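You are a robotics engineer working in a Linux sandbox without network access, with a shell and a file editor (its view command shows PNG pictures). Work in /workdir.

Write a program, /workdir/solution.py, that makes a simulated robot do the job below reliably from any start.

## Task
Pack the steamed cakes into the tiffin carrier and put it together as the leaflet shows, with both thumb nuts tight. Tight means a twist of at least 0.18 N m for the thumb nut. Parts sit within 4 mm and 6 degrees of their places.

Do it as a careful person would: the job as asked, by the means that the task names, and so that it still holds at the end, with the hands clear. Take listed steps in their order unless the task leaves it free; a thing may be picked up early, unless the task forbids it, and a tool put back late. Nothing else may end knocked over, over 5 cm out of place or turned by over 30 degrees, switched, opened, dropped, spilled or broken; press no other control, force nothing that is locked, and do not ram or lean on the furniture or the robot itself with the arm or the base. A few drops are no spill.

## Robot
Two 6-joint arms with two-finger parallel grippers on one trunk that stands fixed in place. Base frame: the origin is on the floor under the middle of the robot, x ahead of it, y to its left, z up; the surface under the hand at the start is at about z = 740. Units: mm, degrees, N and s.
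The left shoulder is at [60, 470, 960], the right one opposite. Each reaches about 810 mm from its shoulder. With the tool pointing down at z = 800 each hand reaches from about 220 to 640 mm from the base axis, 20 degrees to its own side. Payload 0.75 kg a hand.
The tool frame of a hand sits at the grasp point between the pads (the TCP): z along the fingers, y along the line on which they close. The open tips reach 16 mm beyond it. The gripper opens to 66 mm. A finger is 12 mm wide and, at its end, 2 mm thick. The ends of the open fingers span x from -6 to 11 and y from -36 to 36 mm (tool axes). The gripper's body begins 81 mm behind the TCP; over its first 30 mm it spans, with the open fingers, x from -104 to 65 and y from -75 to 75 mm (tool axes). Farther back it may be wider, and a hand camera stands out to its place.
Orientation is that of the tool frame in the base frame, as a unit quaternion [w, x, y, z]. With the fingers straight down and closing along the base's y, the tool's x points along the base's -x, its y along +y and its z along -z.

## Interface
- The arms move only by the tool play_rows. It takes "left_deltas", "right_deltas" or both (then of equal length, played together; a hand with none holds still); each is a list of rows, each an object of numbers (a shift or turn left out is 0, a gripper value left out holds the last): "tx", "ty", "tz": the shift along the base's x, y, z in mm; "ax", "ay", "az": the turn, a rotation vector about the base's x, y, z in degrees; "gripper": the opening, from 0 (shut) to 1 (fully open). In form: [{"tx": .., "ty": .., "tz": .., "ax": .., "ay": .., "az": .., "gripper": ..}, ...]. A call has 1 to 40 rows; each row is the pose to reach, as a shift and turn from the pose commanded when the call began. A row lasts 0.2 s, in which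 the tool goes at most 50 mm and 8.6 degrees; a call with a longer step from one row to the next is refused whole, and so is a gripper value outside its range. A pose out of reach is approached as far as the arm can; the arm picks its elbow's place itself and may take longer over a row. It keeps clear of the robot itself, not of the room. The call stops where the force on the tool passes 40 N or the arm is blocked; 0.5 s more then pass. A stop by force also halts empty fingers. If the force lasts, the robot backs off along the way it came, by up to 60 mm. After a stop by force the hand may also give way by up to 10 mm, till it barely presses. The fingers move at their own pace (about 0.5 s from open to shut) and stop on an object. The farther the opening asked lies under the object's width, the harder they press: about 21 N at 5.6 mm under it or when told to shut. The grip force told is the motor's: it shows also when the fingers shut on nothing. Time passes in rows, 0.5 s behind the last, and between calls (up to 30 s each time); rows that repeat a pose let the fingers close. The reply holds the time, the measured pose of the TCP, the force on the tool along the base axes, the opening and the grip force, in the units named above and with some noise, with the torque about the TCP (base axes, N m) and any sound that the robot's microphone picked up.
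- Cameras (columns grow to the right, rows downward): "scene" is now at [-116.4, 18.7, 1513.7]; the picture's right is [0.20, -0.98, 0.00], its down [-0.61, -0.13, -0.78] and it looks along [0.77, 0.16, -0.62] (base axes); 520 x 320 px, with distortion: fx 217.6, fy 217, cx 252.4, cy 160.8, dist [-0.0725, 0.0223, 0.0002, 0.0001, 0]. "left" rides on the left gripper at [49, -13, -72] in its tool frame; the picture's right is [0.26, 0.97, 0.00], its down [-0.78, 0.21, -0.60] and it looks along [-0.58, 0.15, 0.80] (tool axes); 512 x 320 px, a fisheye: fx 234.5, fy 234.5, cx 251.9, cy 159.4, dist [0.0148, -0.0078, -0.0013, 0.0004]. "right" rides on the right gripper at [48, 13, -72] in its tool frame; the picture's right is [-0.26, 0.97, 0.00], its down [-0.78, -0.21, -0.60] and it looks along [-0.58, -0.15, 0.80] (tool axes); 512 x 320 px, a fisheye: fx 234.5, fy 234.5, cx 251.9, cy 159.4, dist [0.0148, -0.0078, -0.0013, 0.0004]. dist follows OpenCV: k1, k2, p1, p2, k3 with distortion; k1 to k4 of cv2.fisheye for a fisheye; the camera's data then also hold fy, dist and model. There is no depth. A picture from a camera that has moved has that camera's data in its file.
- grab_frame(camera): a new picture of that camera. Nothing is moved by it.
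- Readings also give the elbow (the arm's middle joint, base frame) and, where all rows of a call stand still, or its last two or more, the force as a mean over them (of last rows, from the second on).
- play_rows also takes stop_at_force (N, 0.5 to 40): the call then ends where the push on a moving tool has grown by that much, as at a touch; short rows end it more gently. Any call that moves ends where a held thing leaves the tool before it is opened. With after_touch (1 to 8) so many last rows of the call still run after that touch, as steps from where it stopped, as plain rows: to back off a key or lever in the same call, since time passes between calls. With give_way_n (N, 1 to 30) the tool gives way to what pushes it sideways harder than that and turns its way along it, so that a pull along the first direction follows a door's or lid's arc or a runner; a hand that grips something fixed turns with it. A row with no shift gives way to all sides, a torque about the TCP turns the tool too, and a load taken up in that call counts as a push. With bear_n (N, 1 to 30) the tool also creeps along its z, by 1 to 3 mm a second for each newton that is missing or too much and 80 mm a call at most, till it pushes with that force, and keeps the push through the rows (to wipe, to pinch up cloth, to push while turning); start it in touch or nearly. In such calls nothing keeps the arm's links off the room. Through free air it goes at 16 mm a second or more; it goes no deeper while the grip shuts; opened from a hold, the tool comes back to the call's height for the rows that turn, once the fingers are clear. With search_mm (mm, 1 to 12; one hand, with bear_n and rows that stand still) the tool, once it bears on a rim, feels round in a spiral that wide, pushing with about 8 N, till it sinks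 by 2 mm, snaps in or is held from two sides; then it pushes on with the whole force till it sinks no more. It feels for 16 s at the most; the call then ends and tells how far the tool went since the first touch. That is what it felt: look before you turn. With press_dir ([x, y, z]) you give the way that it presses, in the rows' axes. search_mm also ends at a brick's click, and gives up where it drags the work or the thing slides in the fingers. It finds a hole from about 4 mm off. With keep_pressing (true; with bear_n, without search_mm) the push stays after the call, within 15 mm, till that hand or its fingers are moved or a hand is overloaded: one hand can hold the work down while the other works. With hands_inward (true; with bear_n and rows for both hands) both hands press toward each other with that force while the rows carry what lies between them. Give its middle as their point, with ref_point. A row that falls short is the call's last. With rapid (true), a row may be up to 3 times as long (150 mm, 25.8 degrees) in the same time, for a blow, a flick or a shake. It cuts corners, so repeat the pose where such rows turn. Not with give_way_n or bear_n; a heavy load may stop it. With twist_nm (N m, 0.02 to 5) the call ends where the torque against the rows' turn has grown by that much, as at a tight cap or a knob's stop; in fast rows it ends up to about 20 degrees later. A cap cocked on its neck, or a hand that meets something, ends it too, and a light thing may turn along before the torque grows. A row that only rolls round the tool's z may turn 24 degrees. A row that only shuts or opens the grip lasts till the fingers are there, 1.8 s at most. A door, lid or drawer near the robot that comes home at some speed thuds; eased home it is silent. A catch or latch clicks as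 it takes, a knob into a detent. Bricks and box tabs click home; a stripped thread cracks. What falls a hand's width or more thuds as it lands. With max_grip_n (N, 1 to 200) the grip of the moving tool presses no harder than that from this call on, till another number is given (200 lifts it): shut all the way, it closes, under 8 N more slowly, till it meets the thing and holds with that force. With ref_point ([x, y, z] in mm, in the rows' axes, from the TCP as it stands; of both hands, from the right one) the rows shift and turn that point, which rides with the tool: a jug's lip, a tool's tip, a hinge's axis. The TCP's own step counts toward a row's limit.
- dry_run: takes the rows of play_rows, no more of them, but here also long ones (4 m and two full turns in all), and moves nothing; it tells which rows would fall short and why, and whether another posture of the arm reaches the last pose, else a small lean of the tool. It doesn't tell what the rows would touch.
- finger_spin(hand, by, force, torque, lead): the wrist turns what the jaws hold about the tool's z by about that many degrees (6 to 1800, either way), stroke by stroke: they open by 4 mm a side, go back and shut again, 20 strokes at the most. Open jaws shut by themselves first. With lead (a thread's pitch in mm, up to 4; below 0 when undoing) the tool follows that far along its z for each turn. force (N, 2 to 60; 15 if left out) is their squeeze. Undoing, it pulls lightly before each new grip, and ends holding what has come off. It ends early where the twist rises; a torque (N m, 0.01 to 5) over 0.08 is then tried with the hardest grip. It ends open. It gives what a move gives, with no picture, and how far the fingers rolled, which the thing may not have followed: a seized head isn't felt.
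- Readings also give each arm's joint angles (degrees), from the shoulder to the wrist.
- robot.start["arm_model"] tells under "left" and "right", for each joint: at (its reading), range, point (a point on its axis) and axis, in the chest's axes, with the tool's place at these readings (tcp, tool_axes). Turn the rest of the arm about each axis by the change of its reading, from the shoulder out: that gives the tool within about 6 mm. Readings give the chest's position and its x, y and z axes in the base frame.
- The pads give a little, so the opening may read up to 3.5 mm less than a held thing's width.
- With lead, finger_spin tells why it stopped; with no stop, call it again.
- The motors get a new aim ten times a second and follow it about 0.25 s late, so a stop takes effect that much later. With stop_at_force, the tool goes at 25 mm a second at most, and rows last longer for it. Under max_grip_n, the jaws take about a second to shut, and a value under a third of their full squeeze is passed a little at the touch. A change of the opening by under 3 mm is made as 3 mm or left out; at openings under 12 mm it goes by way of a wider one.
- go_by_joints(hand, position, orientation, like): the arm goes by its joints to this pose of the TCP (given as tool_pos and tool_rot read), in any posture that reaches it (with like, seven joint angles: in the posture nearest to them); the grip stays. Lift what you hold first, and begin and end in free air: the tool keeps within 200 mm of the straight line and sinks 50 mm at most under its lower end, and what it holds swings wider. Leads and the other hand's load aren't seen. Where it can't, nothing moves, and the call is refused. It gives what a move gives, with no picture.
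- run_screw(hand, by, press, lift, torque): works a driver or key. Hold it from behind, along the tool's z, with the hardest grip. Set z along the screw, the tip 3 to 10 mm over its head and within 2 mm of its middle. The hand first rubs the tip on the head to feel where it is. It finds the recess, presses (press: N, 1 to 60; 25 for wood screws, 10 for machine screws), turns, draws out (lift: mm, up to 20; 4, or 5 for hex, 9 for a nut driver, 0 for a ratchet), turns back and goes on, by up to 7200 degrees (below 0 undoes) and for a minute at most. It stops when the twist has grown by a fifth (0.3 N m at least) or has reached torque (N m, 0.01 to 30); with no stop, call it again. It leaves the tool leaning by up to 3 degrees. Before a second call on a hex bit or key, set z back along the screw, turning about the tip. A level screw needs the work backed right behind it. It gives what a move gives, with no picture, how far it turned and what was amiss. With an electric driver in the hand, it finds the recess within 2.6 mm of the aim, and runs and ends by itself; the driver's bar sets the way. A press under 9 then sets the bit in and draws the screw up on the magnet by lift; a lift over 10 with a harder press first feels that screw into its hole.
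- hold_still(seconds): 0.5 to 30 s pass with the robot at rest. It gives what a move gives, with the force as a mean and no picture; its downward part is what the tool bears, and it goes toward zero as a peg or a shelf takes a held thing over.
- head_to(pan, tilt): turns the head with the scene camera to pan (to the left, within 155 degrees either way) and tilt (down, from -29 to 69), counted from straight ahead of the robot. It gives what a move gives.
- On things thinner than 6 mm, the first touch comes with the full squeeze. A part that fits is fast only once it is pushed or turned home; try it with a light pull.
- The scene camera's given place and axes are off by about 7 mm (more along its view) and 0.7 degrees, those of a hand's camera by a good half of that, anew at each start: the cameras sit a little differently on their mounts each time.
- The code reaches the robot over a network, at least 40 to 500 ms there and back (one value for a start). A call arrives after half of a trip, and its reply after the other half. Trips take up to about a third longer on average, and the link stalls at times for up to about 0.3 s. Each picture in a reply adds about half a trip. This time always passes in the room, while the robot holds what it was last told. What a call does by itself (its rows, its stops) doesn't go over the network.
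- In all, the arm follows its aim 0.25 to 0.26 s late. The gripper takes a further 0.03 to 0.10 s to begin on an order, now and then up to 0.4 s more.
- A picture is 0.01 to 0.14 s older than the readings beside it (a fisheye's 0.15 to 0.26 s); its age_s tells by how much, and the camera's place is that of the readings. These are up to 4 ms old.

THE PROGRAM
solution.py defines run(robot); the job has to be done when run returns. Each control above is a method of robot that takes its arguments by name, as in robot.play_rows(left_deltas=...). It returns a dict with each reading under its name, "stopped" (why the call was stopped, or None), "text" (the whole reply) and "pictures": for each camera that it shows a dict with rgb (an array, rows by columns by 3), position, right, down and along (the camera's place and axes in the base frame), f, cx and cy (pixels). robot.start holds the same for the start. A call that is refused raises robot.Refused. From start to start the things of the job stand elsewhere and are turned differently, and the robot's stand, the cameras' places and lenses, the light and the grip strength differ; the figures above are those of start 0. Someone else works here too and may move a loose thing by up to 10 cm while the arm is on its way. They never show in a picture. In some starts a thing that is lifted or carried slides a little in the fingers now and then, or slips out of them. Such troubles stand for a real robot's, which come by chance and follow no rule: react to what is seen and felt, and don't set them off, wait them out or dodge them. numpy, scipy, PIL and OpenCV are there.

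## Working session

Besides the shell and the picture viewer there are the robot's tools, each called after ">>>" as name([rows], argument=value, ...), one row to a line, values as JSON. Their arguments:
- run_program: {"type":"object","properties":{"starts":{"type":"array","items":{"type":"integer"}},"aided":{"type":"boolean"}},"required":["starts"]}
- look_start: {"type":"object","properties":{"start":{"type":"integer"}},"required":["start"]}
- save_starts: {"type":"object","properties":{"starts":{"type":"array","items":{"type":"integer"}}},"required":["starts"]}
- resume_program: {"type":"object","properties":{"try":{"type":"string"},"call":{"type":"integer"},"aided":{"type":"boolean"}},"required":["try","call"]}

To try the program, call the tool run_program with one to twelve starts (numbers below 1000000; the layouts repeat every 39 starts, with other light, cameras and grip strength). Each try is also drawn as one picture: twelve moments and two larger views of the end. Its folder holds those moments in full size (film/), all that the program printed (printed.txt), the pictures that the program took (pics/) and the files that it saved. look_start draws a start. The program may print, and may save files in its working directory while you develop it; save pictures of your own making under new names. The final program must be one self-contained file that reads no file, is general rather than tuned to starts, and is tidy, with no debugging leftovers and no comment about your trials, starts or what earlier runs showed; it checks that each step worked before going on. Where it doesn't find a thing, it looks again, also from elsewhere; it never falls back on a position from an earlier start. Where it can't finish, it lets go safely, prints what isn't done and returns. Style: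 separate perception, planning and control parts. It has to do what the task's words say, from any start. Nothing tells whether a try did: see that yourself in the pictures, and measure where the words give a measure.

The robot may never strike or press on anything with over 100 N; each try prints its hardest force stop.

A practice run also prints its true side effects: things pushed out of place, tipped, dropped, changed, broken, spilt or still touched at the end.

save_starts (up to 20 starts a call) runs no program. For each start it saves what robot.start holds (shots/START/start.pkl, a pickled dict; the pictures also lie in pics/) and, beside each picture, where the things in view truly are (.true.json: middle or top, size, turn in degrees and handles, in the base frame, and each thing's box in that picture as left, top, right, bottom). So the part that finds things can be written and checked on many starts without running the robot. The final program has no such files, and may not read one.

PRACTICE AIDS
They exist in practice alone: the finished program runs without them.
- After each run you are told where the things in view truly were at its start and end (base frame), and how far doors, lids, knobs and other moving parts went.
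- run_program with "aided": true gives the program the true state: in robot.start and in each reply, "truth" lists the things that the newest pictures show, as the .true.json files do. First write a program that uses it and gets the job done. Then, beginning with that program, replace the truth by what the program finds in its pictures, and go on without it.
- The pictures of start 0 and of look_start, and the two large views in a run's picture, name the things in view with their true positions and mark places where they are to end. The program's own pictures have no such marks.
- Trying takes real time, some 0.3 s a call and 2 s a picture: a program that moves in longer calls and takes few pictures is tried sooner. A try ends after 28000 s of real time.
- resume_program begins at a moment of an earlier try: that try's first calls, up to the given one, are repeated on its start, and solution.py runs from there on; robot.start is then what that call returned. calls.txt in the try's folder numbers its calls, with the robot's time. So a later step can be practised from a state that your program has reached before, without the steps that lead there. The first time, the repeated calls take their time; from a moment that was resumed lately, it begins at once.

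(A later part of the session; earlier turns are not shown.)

```bash
cd /workdir; cat src/h_control.py src/f_scene.py
```

```text
# ======================================================================================
# Control
# ======================================================================================

class Trouble(Exception):
    """A step did not work out, and may be tried again."""


class Lost(Exception):
    """A thing is not to be found."""


def row(step):
    return dict(zip(("tx", "ty", "tz", "ax", "ay", "az"), map(float, step)))


class Arm:
    """One arm: its estimated true pose, and moves that make up for the sag and friction of its joints."""

    SOFTNESS = np.array([0.0, 0.174, 0.16, 0.96, 0.96, 0.0])    # how far each joint sags for the lever of the arm's weight
    FRICTION = np.array([0.25, 0.0, 0.12, 0.13, 0.15, 0.22])    # how far it trails its aim
    DRAG = np.array([0.0, 0.58, 0.42, 0.0, 0.0, 0.0])           # how much more, as a share of its sag
    DRIFT = np.array([0.8, 0.8, 0.8, 0.15, 0.15, 0.15])         # what the joints' errors do not explain
    FULL_GAP = 66.0

    def __init__(self, rig, name):
        self.rig, self.name, belief, start = rig, name, rig.belief, rig.robot.start
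        self.chain = Chain(np.add(start["chest position"], start["arm_model"][name]["point"][1]))
        usual = pose(self.chain.shoulder * [1, 0.4, 0] + [350, 0, 850], DOWN)
        errors = np.linalg.solve(self.chain.jacobian(self.chain.joints(usual)), np.diag([4, 4, 3, 3, 3, 3]))
        self.linkage = belief.add(Linkage(self.chain), errors)
        self.hand = belief.add(Node(np.eye(4), self.linkage), self.DRIFT)
        self.gap, self.held = self.FULL_GAP, None
        self.update(start)
        self.aim = self.linkage.joints      # where the joints would rest without friction
        self.told_mount = inverse(self.linkage.read) @ camera_pose(start["pictures"][name])
        self.camera = belief.add(Node(self.told_mount, self.hand), [3, 3, 3.5, 0.2, 0.2, 0.2])

    @property
    def pose(self):
        return self.hand.pose

    def update(self, reply):
        joints = np.delete(reply[self.name + "_joint angles"], 2)
        w, *xyz = reply[self.name + "_tool_rot"]
        if self.linkage.joints is not None:
            share = np.exp(-norm((joints - self.linkage.joints) / [40, 40, 60, 80, 80, 200]))
            self.rig.belief.relax(self.hand, np.eye(4), self.DRIFT, share)
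        self.linkage.joints = joints
        self.linkage.read = pose(reply[self.name + "_tool_pos"], Rotation.from_quat([*xyz, w]).as_matrix())
        self.gap = reply[self.name + "_finger_gap"]

    def joints_for(self, poses):
        """The joint readings at which the tool truly has these poses."""
        return self.chain.joints(np.asarray(poses) @ inverse(self.hand.local)) - self.linkage.local

    def sag(self, joints):
        """How far the arm's weight bends each joint."""
        _, elbow, wrist, tcp = self.chain.links(joints[..., None, :] + np.vstack([np.zeros(6), 0.1 * np.eye(6)]))
        height = (0.27 * elbow + 0.67 * wrist + 0.06 * tcp)[..., 2]
        return self.SOFTNESS * (height[..., :1] - height[..., 1:]) / 0.1

    def command(self, joints):
        """The pose to be commanded for the joints to rest at these readings."""
        return self.chain.tool(joints - self.sag(joints))

    def play(self, rows, **options):
        stopped = self.rig.call("play_rows", **{self.name + "_deltas": rows}, **options)["stopped"]
        if stopped:
            self.aim = self.linkage.joints
        return stopped

    def follow(self, poses, gap=None, free=True):
        """Goes through the poses, one a row, pushing each joint a little ahead the way it moves.

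        After a move through free air, the next one makes up for a part of what this one fell short.
        """
        joints = np.vstack([self.linkage.joints, self.joints_for(poses)])
        friction = self.FRICTION + self.DRAG * np.abs(self.sag(joints))
        push = np.tile(self.aim - joints[0], (len(joints), 1))
        for k in range(1, len(joints)):
            push[k] = np.clip(push[k - 1] + 8 * (joints[k] - joints[k - 1]), -friction[k], friction[k])
        aims = np.vstack([joints + push, joints[-1] + push[-1], joints[-1]])
        shifts, turns = step_sizes(self.command(aims))
        parts = (np.maximum(shifts / 48, turns / 8.3) + 1).astype(int)
        aims = np.vstack([aims[0]] + [np.linspace(a, b, count + 1)[1:] for a, b, count in zip(aims, aims[1:], parts)])
        commands = self.command(aims)
        origin, rows = commands[0], []
        for index in range(1, len(aims)):
            step = step_between(origin, commands[index])
            rows.append(row(step) if gap is None else {**row(step), "gripper": gap / self.FULL_GAP})
            if len(rows) == 40 or norm(step[3:]) > 160 or index == len(aims) - 1:
                stopped = self.play(rows)
                if stopped:
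                    raise Trouble(f"the {self.name} arm was stopped: {stopped}")
                self.aim, origin, rows = aims[index], commands[index], []
        self.aim = self.aim + 0.4 * free * (self.linkage.joints - self.aim)

    def move(self, target, pace=1.0, free=True):
        """Goes straight to a nearby pose."""
        self.follow(glide(self.pose, target, pace), free=free)

    def miss(self, target):
        """How far the tool is from a pose, in mm, with the height counting less and a degree as 1.5 mm."""
        return norm(step_between(self.pose, target) * [1, 1, 0.3, 0.7, 0.7, 1.5])

    def settle(self, target, within, tries=2):
        """Goes to a nearby pose, and corrects what is amiss until it is that near."""
        for _ in range(tries):
            if self.miss(target) > within:
                self.move(target, 0.4)

    def roll(self, angle, step=23, **options):
        """Turns the last joint alone, clockwise for a tool that points down; tells why it stopped early, if it did."""
        count = int(abs(angle) // step) + 1
        turns = np.outer(np.arange(1, count + 1) * angle / count, self.command(self.aim)[:3, 2])
        self.aim = self.aim + angle * self.chain.sign * np.eye(6)[5]
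        return self.play([row(np.r_[0, 0, 0, vector]) for vector in turns], **options)

    def grip(self, gap, force=200):
        self.play([{"gripper": gap / self.FULL_GAP}] * 2, max_grip_n=force)


class Rig:
    """The robot, with the belief about its arms kept up to date."""

    def __init__(self, robot):
        self.robot, self.belief = robot, Belief()
        self.left, self.right = self.arms = Arm(self, "left"), Arm(self, "right")
        self.troubles = Trouble, robot.Refused

    def other(self, arm):
        return self.right if arm is self.left else self.left

    def call(self, control, **arguments):
        reply = getattr(self.robot, control)(**arguments)
        for arm in self.arms:
            arm.update(reply)
        return reply

    def picture(self, name):
        return self.robot.grab_frame(camera=name)["pictures"][name]



class Finder:
    """Finds things anywhere in one picture, among the colours that the known things do not explain."""

    TELLS = {"frame": ["wood"], "cover": ["cover"], "handle": ["knob"], "nut": ["brass", "tipped brass"],
             **{kind: ["enamel"] for kind in PANS}, **{kind: [kind] for kind in CAKES}}
    # By family: the height of what shows best, its least area, and how far off its middle may seem.
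    MARKS = {"frame": (BASE_TOP, 4000, 60), "pan": (PAN_HEIGHT, 2500, 36), "cover": (PLATE, 3000, 36),
             "handle": (55, 400, 18), "cake": (31, 120, 10), "nut": (10, 100, 8)}
    FLOORS = {"pan": (PLATE, 48), "cover": (PLATE, 80), "frame": (BASE_TOP, 85)}    # height and radius

    def __init__(self, scene, view):
        self.scene, self.view, self.eye = scene, view, view.pose[:3, 3]
        self.explain()

    def explain(self):
        """Works out how far off the known things are in each pixel, and how badly they suit its colour."""
        view, size = self.view, self.view.free.shape[::-1]
        pixels = view.grid[::2, ::2]
        depth, _, material = cast(self.scene.things, self.eye, view.rays(pixels.reshape(-1, 2) + 0.5))
        self.depth, material = (cv2.resize(np.float32(a).reshape(pixels.shape[:2]), size, interpolation=cv2.INTER_NEAREST)
                                for a in (np.minimum(depth, 2000), material))
        self.unexplained = np.full(view.free.shape, MISFIT, np.float32)
        for index in np.unique(material).astype(int):
            near = cv2.dilate(np.uint8(material == index), np.ones((3, 3), np.uint8)) > 0
            self.unexplained[near] = np.minimum(self.unexplained, view.misfit(index))[near]

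    def patches(self, thing):
        """The middle pixels of the largest unexplained patches of the thing's colour."""
        misfit = np.min([self.view.misfit(MATERIAL[name]) for name in self.TELLS[thing.kind]], 0)
        mask = np.uint8((misfit < 5) & (misfit < self.unexplained - 2) & (self.depth < 600) & self.view.shows(self.view.grid))
        count, labels, _, middles = cv2.connectedComponentsWithStats(cv2.morphologyEx(mask, cv2.MORPH_OPEN, np.ones((3, 3))))
        areas = np.bincount(labels.ravel(), (self.depth.ravel() / self.view.focal[0]) ** 2, count)
        least = self.MARKS[thing.family][1]
        return [middles[k] for k in np.argsort(-areas) if k and least < areas[k] < 22 * least][:4]

    def lead(self, thing):
        """What shows best of a thing and its riders."""
        broad = [rider for rider in self.scene.group(thing) if rider.family in ("pan", "cover")]
        return max(broad, key=lambda rider: rider.place[2], default=thing)

    def guesses(self, thing, pixel):
        """Poses in which the thing could rest behind that pixel."""
        lead = self.lead(thing)
        mark = self.MARKS[lead.family][0] + lead.place[2] - thing.place[2]
        if not thing.small:
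            x, y, _ = self.view.on_plane(pixel, BOARD_Z + mark)
            return [flat_pose(x, y, self.scene.ground([x, y, 0]), yaw) for yaw in range(-180, 0, 10)]
        floors = [other.place[2] + self.FLOORS[other.family][0] for other in self.scene.things
                  if other.family in self.FLOORS and self.FLOORS[other.family][1] > norm(
                      self.view.on_plane(pixel, other.place[2] + self.FLOORS[other.family][0] + mark)[:2] - other.place[:2])]
        near_step = floors or abs(self.scene.inset(self.view.on_plane(pixel, BOARD_Z + mark))) < 24
        tilts = {"cake": (80, 20), "nut": (90, 20, 48)}[thing.family][:3 if near_step else 1]
        turns = [np.eye(3), about(1, 180)] + [about(2, a) @ about(1, t) for t in tilts for a in range(0, 360, 30)]
        result = []
        for rotation in turns:
            at = pose((0, 0, max(floors, default=BOARD_Z)), rotation)
            for _ in range(3):
                at = shifted(at, self.view.on_plane(pixel, apply(at, mark * UP)[2]) - apply(at, mark * UP))
                points = apply(at, SKINS[thing.kind])
                at = raised(at, ((max(floors) if floors else self.scene.ground(points)) - points[:, 2]).max())
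            result.append(at)
        return result

    def threaded(self, thing):
        """Poses in which a thing that was last over the rods could hang on them."""
        if not self.scene.on_rods(thing, 70):
            return []
        frame = self.scene.frame.pose
        x = np.sign(apply(inverse(frame), thing.place)[0]) * SPAN * thing.small
        caught = THREAD_END - (PAN_HEIGHT - PLATE) * (thing.family == "pan") + 10 * thing.small
        return [frame @ pose((x, 0, z)) for z in (LEVELS[thing.kind], caught)]

    def surface(self, thing):
        """Points of the thing and its riders that face the camera, their materials, and the pixels each stands for."""
        outline = self.view.project(apply(thing.pose, SKINS[thing.kind][::7]))
        low, high = outline.min(0) - 2, outline.max(0) + 2
        step = np.sqrt(np.prod(high - low) / 600)
        rays = self.view.rays(np.stack(np.meshgrid(*map(np.arange, low, high, (step, step))), -1).reshape(-1, 2))
        depth, _, material = cast(self.scene.group(thing), self.eye, rays)
        hit = np.isfinite(depth)
        return self.eye + depth[hit, None] * rays[hit], material[hit], step ** 2

    def compare(self, points, materials):
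        """For each point: whether it would show, its misfit, and by how much that is the better one."""
        pixels = self.view.project(points)
        shown = self.view.shows(pixels) & (norm(points - self.eye, axis=-1) < self.view.sample(pixels, self.depth) + 12)
        misfit = self.view.misfit_at(pixels, materials)
        return shown, misfit, shown * (self.view.sample(pixels, self.unexplained) - misfit)

    def slide(self, thing, at):
        """The best pose beside a guess, and its score."""
        thing.local = at
        points, materials, area = self.surface(thing)
        reach = self.MARKS[thing.family][2]
        steps = np.linspace(-reach, reach, 7 if reach < 20 else 13)
        shifts = np.array(list(itertools.product(steps, steps, [0])))
        scores = area * self.compare(points + shifts[:, None], materials)[2].sum(1)
        return scores.max() * (1 if tilt_of(at) < 1 else 0.93), shifted(at, shifts[scores.argmax()])

    def proofs(self, thing):
        """The materials that have to show; pans differ only by the colour of their walls."""
        alike = thing.family == "pan" and sum(other.family == "pan" for other in self.scene.missing) > 1
        return [thing.kind] if alike else self.TELLS[self.lead(thing).kind]

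    def trial(self, thing, at, hanging):
        """Fits the thing from a guess; gives the fit, undone, and a score that is 0 if it does not convince."""
        loose = thing.small and tilt_of(at) > 1
        spread = thing.spread(3, 2, 10) if loose else thing.spread(3 if thing.small else 6, yaw=5)
        self.scene.belief.put(thing, at, thing.spread(2, 4, 4, 2) if hanging else spread)
        group = self.scene.group(thing)
        fit = Fit(self.scene.belief, self.view, self.scene.things + group, group).search().refine()
        count, share = fit.support(*group)
        points, materials, area = self.surface(thing)
        shown, misfit, gain = self.compare(points, materials)
        own = shown & np.isin(materials, [MATERIAL[name] for name in self.proofs(thing)])
        least_share, least_gain = (0.68, 2.5) if thing.small else (0.55, 1.5)
        good = count >= 14 and share > least_share and shown.mean() > (0.3 if hanging else 0.5) and area * own.sum() > 25
        good = good and np.median(misfit[own]) < 4 and gain[shown].mean() > least_gain
        good = good and apply(inverse(self.scene.board.pose), thing.place)[1] < BOARD_HALF[1] + 35
        fit.undo()
        return (area * gain.sum() * (0.93 if loose else 1) * share ** 0.5 if good else 0), fit

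    def candidates(self, thing):
        """Groups of likely poses, and whether the thing hangs on the rods in them."""
        yield self.threaded(thing), True
        for pixel in self.patches(self.lead(thing)):
            slid = sorted((self.slide(thing, at) for at in self.guesses(thing, pixel)), key=lambda entry: -entry[0])
            yield [at for score, at in slid[:4 if thing.small else 2] if score > 0.75 * abs(slid[0][0])], False

    def find(self, thing):
        """Tells whether the thing, which is not among the known ones, was found."""
        last = thing.local
        for poses, hanging in self.candidates(thing):
            score, fit = max((self.trial(thing, at, hanging) for at in poses), key=lambda entry: entry[0], default=(0, None))
            if score:
                fit.keep()
                self.scene.accept(thing)
                self.explain()
                return True
        thing.local = last
        return False


class Scene:
    """The things on the table, and the looks that keep their poses up to date."""

    KINDS = ("board", "table", "frame", "cover") + PANS + ("handle",) + 2 * CAKES + 2 * ("nut",)

    def __init__(self, rig):
        self.rig, self.belief = rig, rig.belief
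        self.stock = [self.belief.add(Thing(kind), np.zeros(6)) for kind in self.KINDS]
        self.board, self.table, self.frame = self.stock[:3]
        self.table.parent = self.board
        self.gains, self.seen = {}, {}

    @property
    def things(self):
        return [thing for thing in self.stock if thing.found]

    @property
    def missing(self):
        return [thing for thing in self.stock if not thing.found and thing.parent is None]

    def group(self, thing):
        return [other for other in self.stock if other.rides_on(thing)]

    def accept(self, thing):
        for member in self.group(thing):
            member.found = True

    def forget(self, thing):
        self.belief.put(thing, thing.pose, np.zeros(6))
        for member in self.group(thing):
            member.found = False

    def inset(self, points):
        """How far inside the board's outline the points lie."""
        return (BOARD_HALF - np.abs(apply(inverse(self.board.pose), points)[..., :2])).min(-1)

    def ground(self, points):
        return np.where(self.inset(points) > 0, BOARD_Z, TABLE_Z)

    def on_rods(self, thing, above=3):
        """Whether a part of the carrier is over its place, and at most that far above the tips of the rods."""
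        x, y, z = apply(inverse(self.frame.pose), thing.place)
        over = thing.kind in LEVELS and np.hypot(abs(x) - SPAN * thing.small, y) < 12
        return over and BASE_TOP - 5 < z < ROD_TOP + above

    def find_board(self, picture):
        """Finds the dark board on the wooden table in a picture of the scene camera."""
        view = View(picture, Node(camera_pose(picture)))
        smooth = cv2.GaussianBlur(view.raw, (0, 0), 1)
        warmth = (smooth[..., 0] - smooth[..., 2]) / (smooth.sum(2) + 30)
        edge = np.linspace(-0.95, 0.95, 20)
        border = np.array([p for s in SIDES for t in edge for p in ((t, s), (s, t))])
        rings = [np.c_[border * BOARD_HALF + (np.abs(border) == 1) * border * off, np.zeros(len(border))]
                 for off in (14, -10, -50)]
        middles = np.array(list(itertools.product(range(340, 660, 7), range(-150, 500, 7), [BOARD_Z])))
        best = (-np.inf, None)
        for yaw in NOMINAL_YAW + np.arange(-12, 13, 2):
            outside, inside, within = (view.sample(view.project(middles[:, None] + ring @ about(2, yaw).T), warmth)
                                       for ring in rings)
            scores = (np.clip(outside - inside, 0, 0.1) - np.clip(-within - 0.07, 0, 0.2)).mean(1)
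            best = max(best, (scores.max(), flat_pose(*middles[scores.argmax()], yaw)), key=lambda entry: entry[0])
        if best[0] > 0.02:
            self.belief.put(self.board, best[1], self.board.spread(14, yaw=1.5))
            self.accept(self.board)
        return self.board.found

    def find_mount(self, arm, picture):
        """Places a hand's camera on its mount by the outlines of the fingers."""
        arm.hand.solids = gripper_solids(arm.gap)
        Fit(self.belief, View(picture, arm.camera), [arm.hand], [arm.hand]).search().refine().keep()

    def hand_view(self, arm, picture=None):
        picture = picture or self.rig.picture(arm.name)
        arm.linkage.read = camera_pose(picture) @ inverse(arm.told_mount)
        view = View(picture, arm.camera)
        view.hide([apply(arm.pose, solid.samples[0]) for solid in gripper_solids(arm.gap)], 4)
        self.balance(view, arm.name)
        return view

    def balance(self, view, name):
        """Scales the colours so that the work board is of its usual grey."""
        pixels = view.grid[4::8, 4::8].reshape(-1, 2)
        pixels = pixels[view.shows(pixels)]
        material = cast(self.things, view.pose[:3, 3], view.rays(pixels))[2]
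        colours = view.sample(pixels[material == MATERIAL["board"]], view.raw)
        colours = colours[np.ptp(colours, axis=1) < 0.3 * colours.max(1)]
        if len(colours) > 60:
            self.gains[name] = 80 / np.maximum(np.median(colours, 0), 20)
        view.image = view.raw * np.float32(self.gains.get(name, 0.8))

    def look(self, arm, *focus, picture=None):
        """Corrects the belief by a picture of that hand; tells whether the things in focus showed."""
        return self.correct(self.hand_view(arm, picture), focus)

    def correct(self, view, focus):
        for thing in self.things[2:]:
            if thing.parent is None:
                self.belief.loosen(thing, thing.spread(0.25, yaw=0.15))
            elif thing.parent is self.frame and not thing.small:
                home = flat_pose(0, 0, LEVELS[thing.kind], 180 * round(yaw_of(thing.local) / 180))
                self.belief.relax(thing, home, thing.spread(1, 0.6, 1, 0.6), 0.85)
        self.register(view, [thing for thing in self.things if thing is not self.table
                             and not any(map(thing.rides_on, focus))])
        for thing in focus:
            self.track(view, thing, focus)
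        for thing in self.things[2:]:
            if thing.parent is None and self.in_sight(thing) and not self.shows(thing) and (thing in focus or self.belied(thing)):
                self.find_again(view, thing)
        if self.missing:
            finder = Finder(self, view)
            for thing in self.missing:
                finder.find(thing)
        return all(map(self.shows, focus))

    def inspect(self, arm, thing):
        """A close look that also questions which way up a small thing lies; tells whether the thing showed."""
        view = self.hand_view(arm)
        shown = self.correct(view, [thing])
        if thing.small and self.seen[thing][0] < np.inf and (tilt_of(thing.pose) > 1 or self.inset(thing.place) < 15):
            self.find_again(view, thing)
        return shown or self.shows(thing)

    def register(self, view, firm):
        """Fits the camera to the things that are where they were."""
        self.seen = {}
        for _ in range(3):
            if not firm:
                return
            fit = Fit(self.belief, view, self.things, firm).search().refine()
            self.seen.update({thing: fit.support(thing) for thing in firm})
            good = [thing for thing in firm if self.seen[thing][1] >= 0.4]
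            if all(thing in good or self.seen[thing][0] < 6 for thing in firm):
                fit.keep()
                return
            fit.undo()
            firm = good

    def track(self, view, thing, focus):
        """Fits one thing, with those that ride on it, near where it is thought to be."""
        group = [member for member in self.group(thing) if member is thing or member not in focus]
        easily_mistaken = thing.parent is not None and (thing.family == "cake" or thing.small and thing.parent is self.frame)
        for wider in (0,) if easily_mistaken else (0, 1):
            before = self.belief.saved()
            self.belief.loosen(thing, wider * (thing.spread(5, 5, 8, 8) if thing.parent else thing.spread(8, yaw=6)))
            fit = Fit(self.belief, view, self.things, group).search().refine()
            self.seen[thing] = fit.support(*group)
            if self.shows(thing):
                fit.keep()
                return
            self.belief.restore(before)
            if not self.in_sight(thing):
                return

    def find_again(self, view, thing):
        """Looks all over the picture for a thing that is not where it was; it is left there if that fails."""
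        before = self.belief.saved()
        self.forget(thing)
        if Finder(self, view).find(thing):
            self.seen[thing] = (np.inf, 1)
        else:
            self.belief.restore(before)
            self.accept(thing)

    def shows(self, thing):
        """Whether the last picture bore the thing out; a squeezed cake fits its shape less well."""
        count, share = self.seen.get(thing, (0, 0))
        squeezed = thing.family == "cake" and any(arm.held is thing for arm in self.rig.arms)
        return count >= 12 and share > (0.3 if squeezed else 0.4 if count > 150 and thing is self.frame else 0.5)

    def in_sight(self, thing):
        """Whether enough of the thing lay in the last picture to tell it from others."""
        return self.seen.get(thing, (0, 0))[0] > (80 if thing is self.frame else 20)

    def belied(self, thing):
        """Whether the last picture should have shown the thing well, and did not."""
        count, share = self.seen.get(thing, (0, 0))
        return self.in_sight(thing) and count > 30 and share < 0.3
```

```bash
cd /workdir; cat src/c_shapes.py src/e_belief.py; cat dev/debug.py dev/full.py
```

```text
# Red, green and blue beside a work board of grey 80, and how much the brightness varies.
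COLOURS = {
    "unknown": (150, 150, 150, 0.5), "robot": (35, 35, 35, 0.3),
    "board": (80, 80, 80, 0.1), "board side": (35, 35, 35, 0.4), "table": (156, 129, 99, 0.1),
    "wood": (143, 101, 68, 0.15), "wood side": (56, 38, 26, 0.2),
    "knob": (134, 96, 67, 0.1), "knob side": (100, 69, 44, 0.15),
    "steel": (169, 169, 167, 0.2), "steel side": (30, 30, 30, 0.6), "hole": (50, 50, 48, 0.5),
    "rod": (80, 68, 58, 0.4), "thread": (171, 173, 169, 0.15),
    "rim": (100, 110, 125, 0.25), "rim side": (28, 33, 50, 0.4), "enamel": (150, 146, 131, 0.15),
    "cover": (192, 193, 189, 0.15), "cover side": (125, 120, 105, 0.2),
    "ring": (175, 148, 80, 0.2), "ring side": (76, 65, 38, 0.2),
    "brass": (165, 131, 48, 0.25), "brass side": (48, 35, 9, 0.25), "tipped brass": (120, 90, 24, 0.5),
    "cup": (106, 102, 93, 0.15), "tipped cup": (170, 166, 156, 0.25),
    "green pan": (28, 68, 45, 0.15), "yellow pan": (112, 92, 34, 0.15), "pink pan": (116, 72, 77, 0.15),
    "green cake": (122, 168, 87, 0.1), "brown cake": (94, 66, 51, 0.1), "pink cake": (183, 135, 151, 0.1)}
MATERIAL = {name: index for index, name in enumerate(COLOURS)}

TABLE_Z, BOARD_Z, BOARD_HALF = 740.0, 749.0, np.array([420.0, 160.0])
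NOMINAL_YAW = -90.0                             # the board's x runs to the robot's right, its y away from it
SPAN = 76.0                                     # from the carrier's middle to each rod and lug hole
BASE_TOP, ROD_TOP, PLATE = 16.0, 187.0, 4.0     # PLATE: thickness of lugs, cover, feet and pan floors
PAN_HEIGHT, PAN_WALL, SEAT = 50.0, 61.4, 27.0   # radius of the wall's middle; offset of the ring seats
THREAD_END, NUT_HEIGHT, CAKE_HEIGHT = 171.0, 15.0, 38.0
SIDES = (-1, 1)
PANS = ("green pan", "yellow pan", "pink pan")          # from the bottom up, as on the leaflet
CAKES = ("green cake", "brown cake", "pink cake")       # two in each of those pans
LEVELS = dict(zip(PANS + ("cover", "handle", "nut"), BASE_TOP + np.cumsum([0] + 3 * [PAN_HEIGHT] + 2 * [PLATE])))


def lugs(inner, top):
    plates = [box((s * inner, s * 87), (-11, 11), (top - PLATE, top - 0.1), "steel side", "steel") for s in SIDES]
    return plates + [Round([(4.2, top, "hole"), (0, top, None)], s * SPAN) for s in SIDES]


def pan_solids(colour):
    body = Round([(0, 0, colour), (61.6, 0, colour), (63.3, 47.4, "rim side"), (63.3, PAN_HEIGHT, "rim"),
                  (59.5, PAN_HEIGHT, "enamel"), (59.5, PLATE, "enamel"), (0, PLATE, None)])
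    ring = [(23.6, PLATE, "ring side"), (23.6, 11, "ring"), (20, 11, "ring side"), (20, PLATE, None)]
    return [body] + [Round(ring, s * SEAT) for s in SIDES] + lugs(62.6, PAN_HEIGHT)


def cake_solids(colour, cup="cup"):
    return [Round([(0, 0, "cup"), (17.4, 0, cup), (20.9, 22.7, colour), (21.7, 25.2, colour),
                   (20.3, 32.6, colour), (16.7, 36.6, colour), (0, CAKE_HEIGHT, None)])]


def nut_solids(face, side):
    return [Round([(0, 0, "hole"), (3, 0, face), (6.7, 0, side), (6.7, 4, face), (12.8, 4, side),
                   (12.8, NUT_HEIGHT, face), (3, NUT_HEIGHT, "hole"), (0, NUT_HEIGHT, None)])]


def gripper_solids(gap):
    """The two fingers, three pieces each, in the tool frame."""
    blade = [(8.4, -0.3, 16), (-1.6, -0.3, 16), (8.4, 0.5, 16), (-1.6, 0.5, 16), (-8.4, 9.3, -11.3),
             (19.9, 16.8, -32.8), (-6.7, 0.9, 1), (23.1, 20.5, -49.4), (23.1, 5.1, -49.4),
             (-25.1, 18.5, -57.2), (-25.1, 5.7, -57.2)]
    knuckle = [(17.9 + 10.1 * x, y, -51 + 10.1 * z) for x, z, _ in heading(np.arange(0, 360, 30)) for y in (6.9, 22.5)]
    root = list(itertools.product((-18.6, 21.2), (6.8, 22), (-85, -60.7)))
    return [Block((np.array(piece) + [0, gap / 2, 0]) * [1, s, 1], "robot")
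            for s in SIDES for piece in (blade, knuckle, root)]


SOLIDS = {
    "board": [box((-420, 420), (-160, 160), (-9, 0), "board side", "board")],
    "table": [box((-640, 640), (-205, 330), (-40, -9), "table")],
    "frame": [box((-94.3, 94.3), (-66.8, 66.8), (0, BASE_TOP - 0.6), "wood side", "wood")] + [
        Round([(2.8, BASE_TOP, "rod"), (2.8, THREAD_END, "thread"), (2.7, 186, "thread"), (2, ROD_TOP, "thread"),
               (0, ROD_TOP, None)], s * SPAN) for s in SIDES],
    "cover": [Round([(0, 0, "cover"), (63.5, 0, "cover side"), (63.5, PLATE, "cover"), (10.3, PLATE, "knob side"),
                     (10.3, 22, "knob"), (0, 22, None)])] + lugs(62.6, PLATE),
    "handle": [box((-38, 38), (-8.2, 8.2), (43.8, 58), "knob side", "knob")] + lugs(35.2, PLATE) + [
        box((s * 35.5, s * 37.5), (-7.8, 7.8), (3, 46), "unknown") for s in SIDES],
    "nut": nut_solids("brass", "brass side"),
    **{kind: pan_solids(kind) for kind in PANS},
    **{kind: cake_solids(kind) for kind in CAKES}}

# Tipped over, the small things catch the light on other faces.
TIPPED_SOLIDS = {"nut": nut_solids("tipped brass", "tipped brass"),
                 **{kind: cake_solids(kind, "tipped cup") for kind in CAKES}}
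SKINS = {kind: skin_of(solids, 3) for kind, solids in SOLIDS.items() if kind not in ("board", "table")}
class Node:
    """Something whose pose is estimated: it rides on a parent, or stands in the room if that is None."""

    solids = ()

    def __init__(self, local, parent=None):
        self.local, self.parent, self.slot = local, parent, None

    @property
    def pose(self):
        return self.local if self.parent is None else self.parent.pose @ self.local

    @property
    def place(self):
        return self.pose[:3, 3]

    def nudged(self, local, step):
        return moved(local, step)

    def effect(self):
        """How a small step of the node, in its parent's axes, moves it in the room."""
        return np.eye(6) if self.parent is None else np.kron(np.eye(2), self.parent.pose[:3, :3])

    def rides_on(self, other):
        """Whether this is the other node, or moves with it."""
        return self is other or self.parent is not None and self.parent.rides_on(other)


class Thing(Node):
    """The board, the table, a cake or a part of the carrier."""

    def __init__(self, kind):
        super().__init__(np.eye(4))
        self.kind, self.family, self.found = kind, kind.split()[-1], False
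        self.small = kind in TIPPED_SOLIDS
        self.failures, self.rests = 0, []   # how often a move of it went wrong, and where it was parked upright
        self.askew = False                  # it may sit crooked in the fingers, and is to be gripped anew

    @property
    def solids(self):
        return (TIPPED_SOLIDS if self.small and tilt_of(self.pose) > 38 else SOLIDS)[self.kind]

    def spread(self, across, up=0.0, tilt=0.0, yaw=0.0):
        """Steps for Belief.loosen; a round thing gets none about its own axis."""
        steps = np.diag(np.array([across, across, up, tilt, tilt, tilt if self.small else yaw], float))
        if self.small:
            steps[3:, 3:] -= tilt * np.outer(self.local[:3, 2], self.local[:3, 2])
        return steps


class Linkage(Node):
    """An arm's tool, known from the readings and the estimated errors of the six joint angles."""

    def __init__(self, chain):
        super().__init__(np.zeros(6))
        self.chain, self.joints, self.read = chain, None, None
        self.known = None, None, None

    @property
    def pose(self):
        if self.known[0] is not self.local or self.known[1] is not self.read:
            change = self.chain.tool(self.joints + self.local) @ inverse(self.chain.tool(self.joints))
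            self.known = self.local, self.read, change @ self.read
        return self.known[2]

    def nudged(self, local, step):
        return local + step

    def effect(self):
        return self.chain.jacobian(self.joints + self.local)


class Belief:
    """The nodes and the joint covariance of their errors, six numbers each: a Kalman filter."""

    def __init__(self):
        self.nodes = []
        self.covariance = np.zeros((0, 0))

    def add(self, node, spread):
        self.covariance = np.pad(self.covariance, (0, 6))
        node.slot = slice(6 * len(self.nodes), 6 * len(self.nodes) + 6)
        self.nodes.append(node)
        self.loosen(node, spread)
        return node

    def loosen(self, node, spread):
        """Adds doubt: six standard deviations of the node's own step, or a matrix of such steps."""
        modes = np.diag(spread) if np.ndim(spread) == 1 else spread
        self.covariance[node.slot, node.slot] += modes @ modes.T

    def fade(self, node, share):
        """Keeps only a share of what the node's error has in common with its past."""
        self.covariance[node.slot] *= share
        self.covariance[:, node.slot] *= share

    def relax(self, node, home, spread, share):
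        """Lets a node that wanders about a home pose keep only a share of its offset."""
        node.local = moved(home, share * step_between(home, node.local))
        self.fade(node, share)
        self.loosen(node, spread * np.sqrt(1 - share ** 2))

    def put(self, node, local, spread, parent=None):
        """Starts afresh on a node's pose."""
        node.local, node.parent = local, parent
        self.fade(node, 0)
        self.loosen(node, spread)

    def slope(self, node):
        """How the errors of all nodes move this one in the room."""
        result = np.zeros((6, len(self.covariance))) if node.parent is None else self.carried(node.parent, node.place)
        result[:, node.slot] = node.effect()
        return result

    def carried(self, node, point):
        """How the errors move a point that rides on the node."""
        return carry_matrix(point - node.place) @ self.slope(node)

    def attach(self, node, parent):
        """Lets the node ride on another parent from now on, where it is."""
        at, slope = node.pose, self.slope(node)
        node.parent = parent
        node.local = at if parent is None else inverse(parent.pose) @ at
        change = np.eye(len(self.covariance))
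        change[node.slot] = node.effect().T @ (slope if parent is None else slope - self.carried(parent, at[:3, 3]))
        self.covariance = change @ self.covariance @ change.T

    def doubt(self, node, other, point=None):
        """Standard deviations of where a point of one node is, and how it is turned, beside another."""
        point = node.place if point is None else point
        slope = self.carried(node, point) - self.carried(other, point)
        return np.sqrt(np.abs(np.diag(slope @ self.covariance @ slope.T)))

    def saved(self):
        return [node.local for node in self.nodes], self.covariance.copy()

    def restore(self, saved, steps=None):
        self.covariance = saved[1].copy()
        for node, local in zip(self.nodes, saved[0]):
            node.local = local if steps is None else node.nudged(local, steps[node.slot])


class Fit:
    """Corrects the belief by one picture, matching the edges of the chosen things.

    The other things only hide what lies behind them.
    """

    EDGES_PER_PIECE = 60    # the errors along one solid's edges do not average out beyond so many

    def __init__(self, belief, view, things, chosen):
        self.belief, self.view, self.things, self.chosen = belief, view, list(things), list(chosen)
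        self.before = belief.saved()
        self.modes = root_of(belief.covariance)
        self.x = np.zeros(self.modes.shape[1])
        self.spread = np.eye(len(self.x))
        self.edges, self.good = None, None

    def set(self, x):
        self.x = x
        self.belief.restore(self.before, self.modes @ x)

    def slopes(self, edges):
        """How each mode of the belief moves each edge point in the picture."""
        result = np.zeros((len(edges["owner"]), 2, len(self.x)))
        camera = self.view.camera
        for index in np.unique(edges["owner"]):
            thing, mine = self.things[index], edges["owner"] == index
            points = apply(thing.pose, edges["local"][mine])
            gains = (self.view.project(points[:, None] + 0.01 * np.eye(3)) - edges["pixels"][mine, None]) * 100
            gains = gains.transpose(0, 2, 1)
            gains = np.dstack([gains, np.radians(np.cross((points - thing.place)[:, None], gains))])
            result[mine] = gains @ ((self.belief.slope(thing) - self.belief.carried(camera, thing.place)) @ self.modes)
        return result

    def search(self, particles=800):
        """Looks for the best match anywhere within the belief's doubt."""
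        edges = visible_edges(self.view, self.things, self.chosen)
        if len(edges["owner"]) < 8:
            return self
        edges = {key: value[::len(value) // 300 + 1] for key, value in edges.items()}
        slopes = self.slopes(edges)
        reach = int(min(2.5 * np.percentile(norm(slopes, axis=2), 80), 45))
        if reach < 3:
            return self
        count, reach = len(slopes), max(reach, 6)
        stiffness, axes = np.linalg.eigh(np.einsum("nik,nil->kl", slopes, slopes) / count)
        main = np.flatnonzero(stiffness > min(0.5, stiffness[-1] / 2))[-9:]
        stiffness, axes = stiffness[main], axes[:, main]
        slopes = (slopes @ axes).reshape(2 * count, -1)
        maps, rng = edge_maps(self.view, edges, reach), np.random.default_rng(0)
        crowd = np.vstack([np.zeros(len(main)), 1.2 * rng.normal(size=(3 * particles, len(main)))])
        for blur in [b for b in (7, 5, 4, 3, 2, 1.5, 1, 0.7) if b <= 0.4 * reach]:
            size = 2 * int(0.6 * blur) + 1
            stack = cv2.dilate(maps.reshape(-1, maps.shape[2]), np.ones((size, size), np.uint8))
            stack = cv2.GaussianBlur(stack, (0, 0), 0.5 * blur).reshape(maps.shape)
            stride = 1 / np.sqrt(stiffness / (0.5 * blur) ** 2 + 6)
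            for _ in range(3):
                at = np.clip(np.rint(slopes @ crowd.T).astype(int) + reach, 0, 2 * reach)
                score = stack[np.arange(count)[:, None], at[1::2], at[::2]].mean(0)
                best = crowd[np.argsort(0.002 * ((crowd + self.x @ axes) ** 2).sum(1) - score)[:particles // 16]]
                crowd = np.repeat(best, 15, 0)
                crowd = np.vstack([best, crowd + stride * rng.normal(size=crowd.shape)])
        self.set(self.x + axes @ crowd[0])
        return self

    def refine(self, reaches=(4, 3, 2, 2)):
        """Pulls the edges onto the picture's, paying less and less heed to strays."""
        for reach in reaches:
            edges = visible_edges(self.view, self.things, self.chosen)
            offset, clearness = match_edges(self.view, edges, reach)
            slopes = np.einsum("ni,nik->nk", edges["normal"], self.slopes(edges))
            share = 1 / (1 + np.bincount(edges["piece"])[edges["piece"]] / self.EDGES_PER_PIECE)
            step = np.zeros(len(self.x))
            for scale in (0.6 * reach, 0.4 * reach, 0.3 * reach):
                weight = 2 * share * clearness / (1 + ((offset - slopes @ step) / scale) ** 2) ** 2
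                self.spread = np.linalg.inv(slopes.T * weight @ slopes + np.eye(len(step)))
                step = self.spread @ (slopes.T @ (weight * offset) - self.x)
            self.set(self.x + step)
            self.edges, self.good = edges, (clearness > 0.25) & (np.abs(offset - slopes @ step) < 1.3)
        return self

    def support(self, *things):
        """How many edge points of these things should show, and which share of them was found."""
        mine = np.isin(self.edges["owner"], [self.things.index(thing) for thing in things])
        return mine.sum(), self.good[mine].sum() / max(mine.sum(), 1)

    def keep(self):
        self.set(self.x)
        self.belief.covariance = self.modes @ self.spread @ self.modes.T

    def undo(self):
        self.belief.restore(self.before)


# ---------------- dev only ----------------
import pickle, time
np.set_printoptions(linewidth=220,suppress=True,precision=1)
KIND=lambda n:n.replace('tiffin ','').replace('steamed ','').replace('carrying ','').replace('thumb ','').replace('black work ','')
DRAW=True; LOUD=False; LOGF=None
def log(*a):
    if LOGF: print(*a,file=LOGF,flush=True)
    elif LOUD: print(*a)
class Tap:
    """records calls"""
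    def __init__(s,robot): s._r=robot; s.start=robot.start; s.Refused=robot.Refused; s.log=[]; s.reply={}; s.n=0; s.truth=robot.start.get('truth'); s.t=0
    def __getattr__(s,k):
        if k.startswith('__'): raise AttributeError(k)
        f=getattr(s._r,k)
        def g(**a):
            r=f(**a); s.n+=1; s.truth=r.get('truth') or s.truth; s.t=r.get('time_s',s.t)
            s.log.append((k,a,{x:({c:{y:w for y,w in p.items() if y!='rgb'} for c,p in v.items()} if x=='pictures' else v) for x,v in r.items()}))
            if k!='grab_frame': s.reply=r
            if k=='grab_frame': s.log[-1][2]['jpg']=cv2.imencode('.png',r['pictures'][a['camera']]['rgb'])[1]
            if r.get('stopped'): log(f'  [{s.n}] stopped:',r['stopped'])
            for l in r.get('text','').split('\n'):
                if l.startswith('heard'): log(f'  [{s.n}] SOUND',l)
            return r
        return g
    def save(s): pickle.dump(dict(start=s.start,log=s.log),open('log.pkl','wb'))
def overlay(view,things,scale=2):
    im=cv2.resize(np.clip(view.raw,0,255).astype(np.uint8)[...,::-1],None,fx=scale,fy=scale,interpolation=cv2.INTER_CUBIC)
    e=visible_edges(view,things,[t for t in things if t.kind!='table']); off,cl=match_edges(view,e,2)
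    for p,o,c in zip(e['pixels'],off,cl):
        cv2.circle(im,tuple(np.rint(((p+.5)*scale-.5)*4).astype(int)),int(scale*1.6),(0,255,0) if c>.25 and abs(o)<1.3 else (0,0,255),-1,cv2.LINE_AA,2)
    return im
def show(p): return f'{p[:3,3]} yaw {yaw_of(p):.1f} tilt {tilt_of(p):.1f}'
def middle(t): return apply(t.pose,[0,0,(SKINS[t.kind][:,2].max())/2]) if t.kind in SKINS else t.place
def versus(t,truth):
    c=[x for x in truth or [] if KIND(x['name'])==t.kind]
    if not c: return ''
    x=min(c,key=lambda x:norm(middle(t)-x['centre']))
    return f"true{np.round(middle(t)-x['centre']).astype(int)} tilt {tilt_of(t.pose):.0f}/{x.get('tilt',0)}"+('' if t.small else f" dyaw {wrap(yaw_of(t.pose)-x['yaw'],180):.0f}")
_hv=Scene.hand_view
def hand_view(self,*a): self.last=_hv(self,*a); return self.last
Scene.hand_view=hand_view
_look=Scene.correct
def look(self,view,focus):
    t0=time.process_time(); had=self.things; r=_look(self,view,focus); R=self.rig.robot; n=R.n
    if DRAW: cv2.imwrite(f'o{n:04d}.jpg',overlay(self.last,self.things),[1,85])
    bad=[(t.kind,int(c),round(float(s),2)) for t,(c,s) in self.seen.items() if 12<c<1e9 and s<.45 and t not in focus]
    log(f'  [{n}] t={R.t:.0f} look {time.process_time()-t0:.1f}s',*[f'{t.kind} {self.seen[t][0]:.0f} {self.seen[t][1]:.2f} {versus(t,R.truth)};' for t in focus if t in self.seen],'BAD '+str(bad) if bad else '')
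    for t in self.things:
        if t not in had or self.seen.get(t,(0,))[0]>1e9: log('     FOUND',t.kind,show(t.pose),versus(t,R.truth))
    return r
Scene.correct=look
HIST=[]
SHORT=lambda t:''.join(w[0] for w in t.kind.split()) if ' ' in t.kind else t.kind[:3]
def wrapm(cls,name,after=None,before=None):
    f=getattr(cls,name)
    def g(self,*a,**k):
        if before: before(self,*a,**k)
        t0=time.process_time(); r=f(self,*a,**k)
        if after: after(self,r,time.process_time()-t0,*a,**k)
        return r
    setattr(cls,name,g)
def _tr(self,r,dt,thing,seat=None,keep_out=None):
    if r is None: log('  PLAN none',thing.kind); return
    at=steady_pose(thing)@r.grasp; to=r.goal@(r.grasp if r.arm.held or not thing.small else Hands.unspun(r.grasp))
    log(f'  PLAN {thing.kind} {show(thing.pose)} {r.arm.name} {"held" if r.arm.held else "pick"} -> {"seat" if r.seat else "park"} {show(r.goal)} cost {r.cost:.1f} lean {180-tilt_of(at):.0f}>{180-tilt_of(to):.0f} ({dt:.1f}s)')
    if r.arm.held and (not r.seat or r.cost>8): HIST.append(f'{SHORT(thing)}{"" if r.seat else "/"+r.arm.name[0]}:{r.cost:.0f}')
wrapm(Planner,'transfer',_tr)
def _si(self,r,dt,fixed):
    d=step_between(self.scene.frame.pose,r[0]); reach=norm(apply(r[0],[(s*SPAN,0,0) for s in SIDES])[:,:2]-self.fitter.chain.shoulder[:2],axis=1)
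    log(f'  SITE {show(r[0])} move {d[[0,1,5]]} reach {reach} blockers {[t.kind for t in r[1]]} ({dt:.1f}s)')
    if not r[1]: HIST.append(f'haul({d[0]:.0f},{d[1]:.0f},{d[5]:.0f})' if d.any() and norm(d)>1 else f'reach{reach.max():.0f}')
wrapm(Planner,'site',_si)
wrapm(Hands,'thread',lambda self,r,dt,arm,*a: log('   THREADED'))
def _ns(self,r,dt,angle,step,twist):
    if r[1] or r[2] or step<10: log(f'   STROKE {r[0]:.0f} stop {r[1]} aside {r[2]} twist {twist:.2f} q6 {self.arm.linkage.joints[5]}',[(x['centre'][2],x['yaw']) for x in self.hands.rig.robot.truth or [] if 'nut' in x['name'] and x['centre'][2]>900])
wrapm(Nutting,'stroke',_ns)
wrapm(Nutting,'watch',lambda self,r,dt,*a: log(f'     nut {self.nut.local[:3,3]-self.seat.local[:3,3]} in tool {apply(inverse(self.arm.pose),self.nut.place+9.5*UP)} frame {show(self.scene.frame.pose)}'))
wrapm(Arm,'settle',lambda self,r,dt,target,*a,**k: log('   settled',step_between(target,self.pose)))

def _sr(self,r,dt,thing,seat): log(f'   SITS {thing.kind} off {thing.local[:3,3]-seat.local[:3,3]} tilt {tilt_of(thing.local):.1f}',versus(thing,self.rig.robot.truth))
wrapm(Job,'check_seat',_sr)
def _tk(self,r,dt,arm,thing,grasp,opening): log(f'   TAKE {thing.kind} {r} gap {arm.gap}')
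wrapm(Hands,'take',_tk)
def _ch(self,r,dt,arm,*o):
    t=arm.held; log(f'     in hand {t.local[:3,3]} axis {t.local[:3,2]*57.3} gap {arm.gap}'+(f' rel {show(inverse(self.scene.frame.pose)@t.pose)} F {self.rig.robot.reply.get(arm.name+"_ft_force")}' if o else ''))
wrapm(Hands,'check_hold',_ch)
_run=run
RESUME=globals().get('RESUME')
def snapshot(job):
    b=job.rig.belief; ix=lambda n:None if n is None else b.nodes.index(n)
    return dict(saved=b.saved(),parents=[ix(n.parent) for n in b.nodes],found=[(t.found,t.failures,t.rests,t.askew) for t in job.scene.stock],fitted=[ix(t) for t in job.fitted],gains=job.scene.gains,
      arms=[(a.aim,ix(a.held),a.told_mount,a.linkage.joints,a.linkage.read,a.gap,a.chain.shoulder) for a in job.rig.arms])
def restore(job,d):
    b=job.rig.belief; nd=lambda i:None if i is None else b.nodes[i]
    b.restore(d['saved']); job.fitted=[nd(i) for i in d['fitted']]; job.scene.gains=d['gains']
    for n,p in zip(b.nodes,d['parents']): n.parent=nd(p)
    for t,f in zip(job.scene.stock,d['found']): t.found,t.failures,t.rests,t.askew=(*f,[],False)[:4]
    for a,x in zip(job.rig.arms,d['arms']): a.aim,h,a.told_mount,a.linkage.joints,a.linkage.read,a.gap,_=x; a.held=nd(h)
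def run(robot):
    global LOGF
    import traceback,builtins,base64,zlib
    LOGF=open('log.txt','w'); R=Tap(robot); t0=time.time(); ck=None
    if RESUME:
        ck=pickle.loads(zlib.decompress(base64.b64decode(RESUME))); R.n=ck['n']; R.t=R.start['time_s']
        R.start={**ck['start'],**{k:v for k,v in R.start.items() if k!='pictures'}}
    def both(*a): log('PRINT',*a); builtins.print(*a)
    globals()['print']=lambda *a,**k: builtins.print(*a,**k) if k else both(*a)
    st=Job.steps
    def mark(job,i):
        s={k:v for k,v in R.start.items() if k not in('truth','text')}; s['pictures']={c:{y:w for y,w in p.items() if y!='rgb'} for c,p in s['pictures'].items()}
        pickle.dump(dict(n=R.n,step=i,start=s,state=snapshot(job)),open(f'ck{R.n}.pkl','wb'))
    def steps(self):
        globals()['MARK2']=lambda job:mark(job,99)
        if ck: restore(self,ck['state'])
        if ck and 'experiment' in globals(): yield 'experiment',lambda:experiment(self,R); return
        for i,(w,f) in enumerate(st(self)):
            if not ck or i>=ck['step']: yield w,(lambda i=i,w=w,f=f:(log(f'== {w} [{R.n}] t={R.t:.0f}'),globals().update(MARK=lambda:mark(self,i)),mark(self,i),f()))
    Job.steps=steps
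    for cls,name in((Hands,'fit'),(Nutting,'__enter__')): wrapm(cls,name,before=lambda self,*a,name=name,**k:(log(f'  -- {name} [{R.n}]'),globals().get('MARK',int)()))
    try: _run(R)
    except Exception: print(traceback.format_exc()[-900:])
    finally: R.save(); print(f'robot {R.t:.0f}s real {time.time()-t0:.0f}s cpu {time.process_time():.0f}s calls {R.n}',*HIST)
```

```bash
cd /workdir; grep -n '^==\|PRINT' runs/021_start19/log.txt | cut -c1-200; echo; grep -n '^==\|PRINT' runs/021_start16/log.txt | cut -c1-200
```

```text
1:== find the things [0] t=0
34:== put the green pan on the frame [32] t=73
43:PRINT Trying again: there is no clear way for the left arm.
111:PRINT Trying again: the green pan does not go down the rods.
140:== bring the frame within reach [143] t=245
152:== put a green cake in the green pan [156] t=264
171:== put a green cake in the green pan [174] t=295
201:== put the yellow pan on the frame [211] t=373
236:== put a brown cake in the yellow pan [248] t=441
255:== put a brown cake in the yellow pan [265] t=474
285:== put the pink pan on the frame [298] t=537
357:PRINT Trying again: the pink pan does not go down the rods.
386:== put a pink cake in the pink pan [405] t=691
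393:PRINT Trying again: the pink cake is not where it was.
414:== put a pink cake in the pink pan [428] t=736
444:== put the cover on [460] t=802
466:== put the handle on [479] t=833
488:== screw a thumb nut on [499] t=868
536:== screw a thumb nut on [637] t=1088
545:PRINT Trying again: the left arm was stopped: stopped in row 5 (left hand): the held thing left the tool; the commanded pose is now the measured one.
590:PRINT Trying again: the nut is not on its rod.
599:PRINT Trying again: the nut is not where it was.
675:PRINT Trying again: the nut does not run down.
1021:PRINT Stopped: the nut does not run down. Not done: screw a thumb nut on; tighten the thumb nuts.
1022:PRINT robot 5469s real 14823s cpu 325s calls 3882 gp/l:8 haul(-30,45,-0) reach529 gc/r:8 yp/r:10 bc/r:8 pp/l:6 pc/r:7 nut/l:12 nut/l:7 nut/l:8 nut/l:16

1:== find the things [0] t=0
47:== put the green pan on the frame [27] t=102
85:== bring the frame within reach [62] t=180
120:PRINT Trying again: the left arm was stopped: stopped in row 9 (left hand): the force on the tool passed its limit at 40 N (the readings are from after the stop); the commanded pose is now the mea
124:PRINT Trying again: the left arm was stopped: stopped in row 8 (left hand): the force on the tool passed its limit at 40 N (the readings are from after the stop); the commanded pose is now the mea
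128:PRINT Trying again: the left arm was stopped: stopped in row 7 (left hand): the force on the tool passed its limit at 40 N (the readings are from after the stop); the commanded pose is now the mea
137:PRINT Trying again: the frame is not where it was.
215:PRINT Stopped: a frame is nowhere to be seen. Not done: bring the frame within reach; put a green cake in the green pan; put a green cake in the green pan; put the yellow pan on the frame; put a b
216:PRINT robot 628s real 1083s cpu 149s calls 219 gp/l:13 han/l:7 nut/l:11 haul(-165,45,-15) haul(-165,45,-15) haul(-165,45,-15) haul(-195,45,0) haul(-195,45,-0) pp/l:6 haul(-30,15,-0)
```

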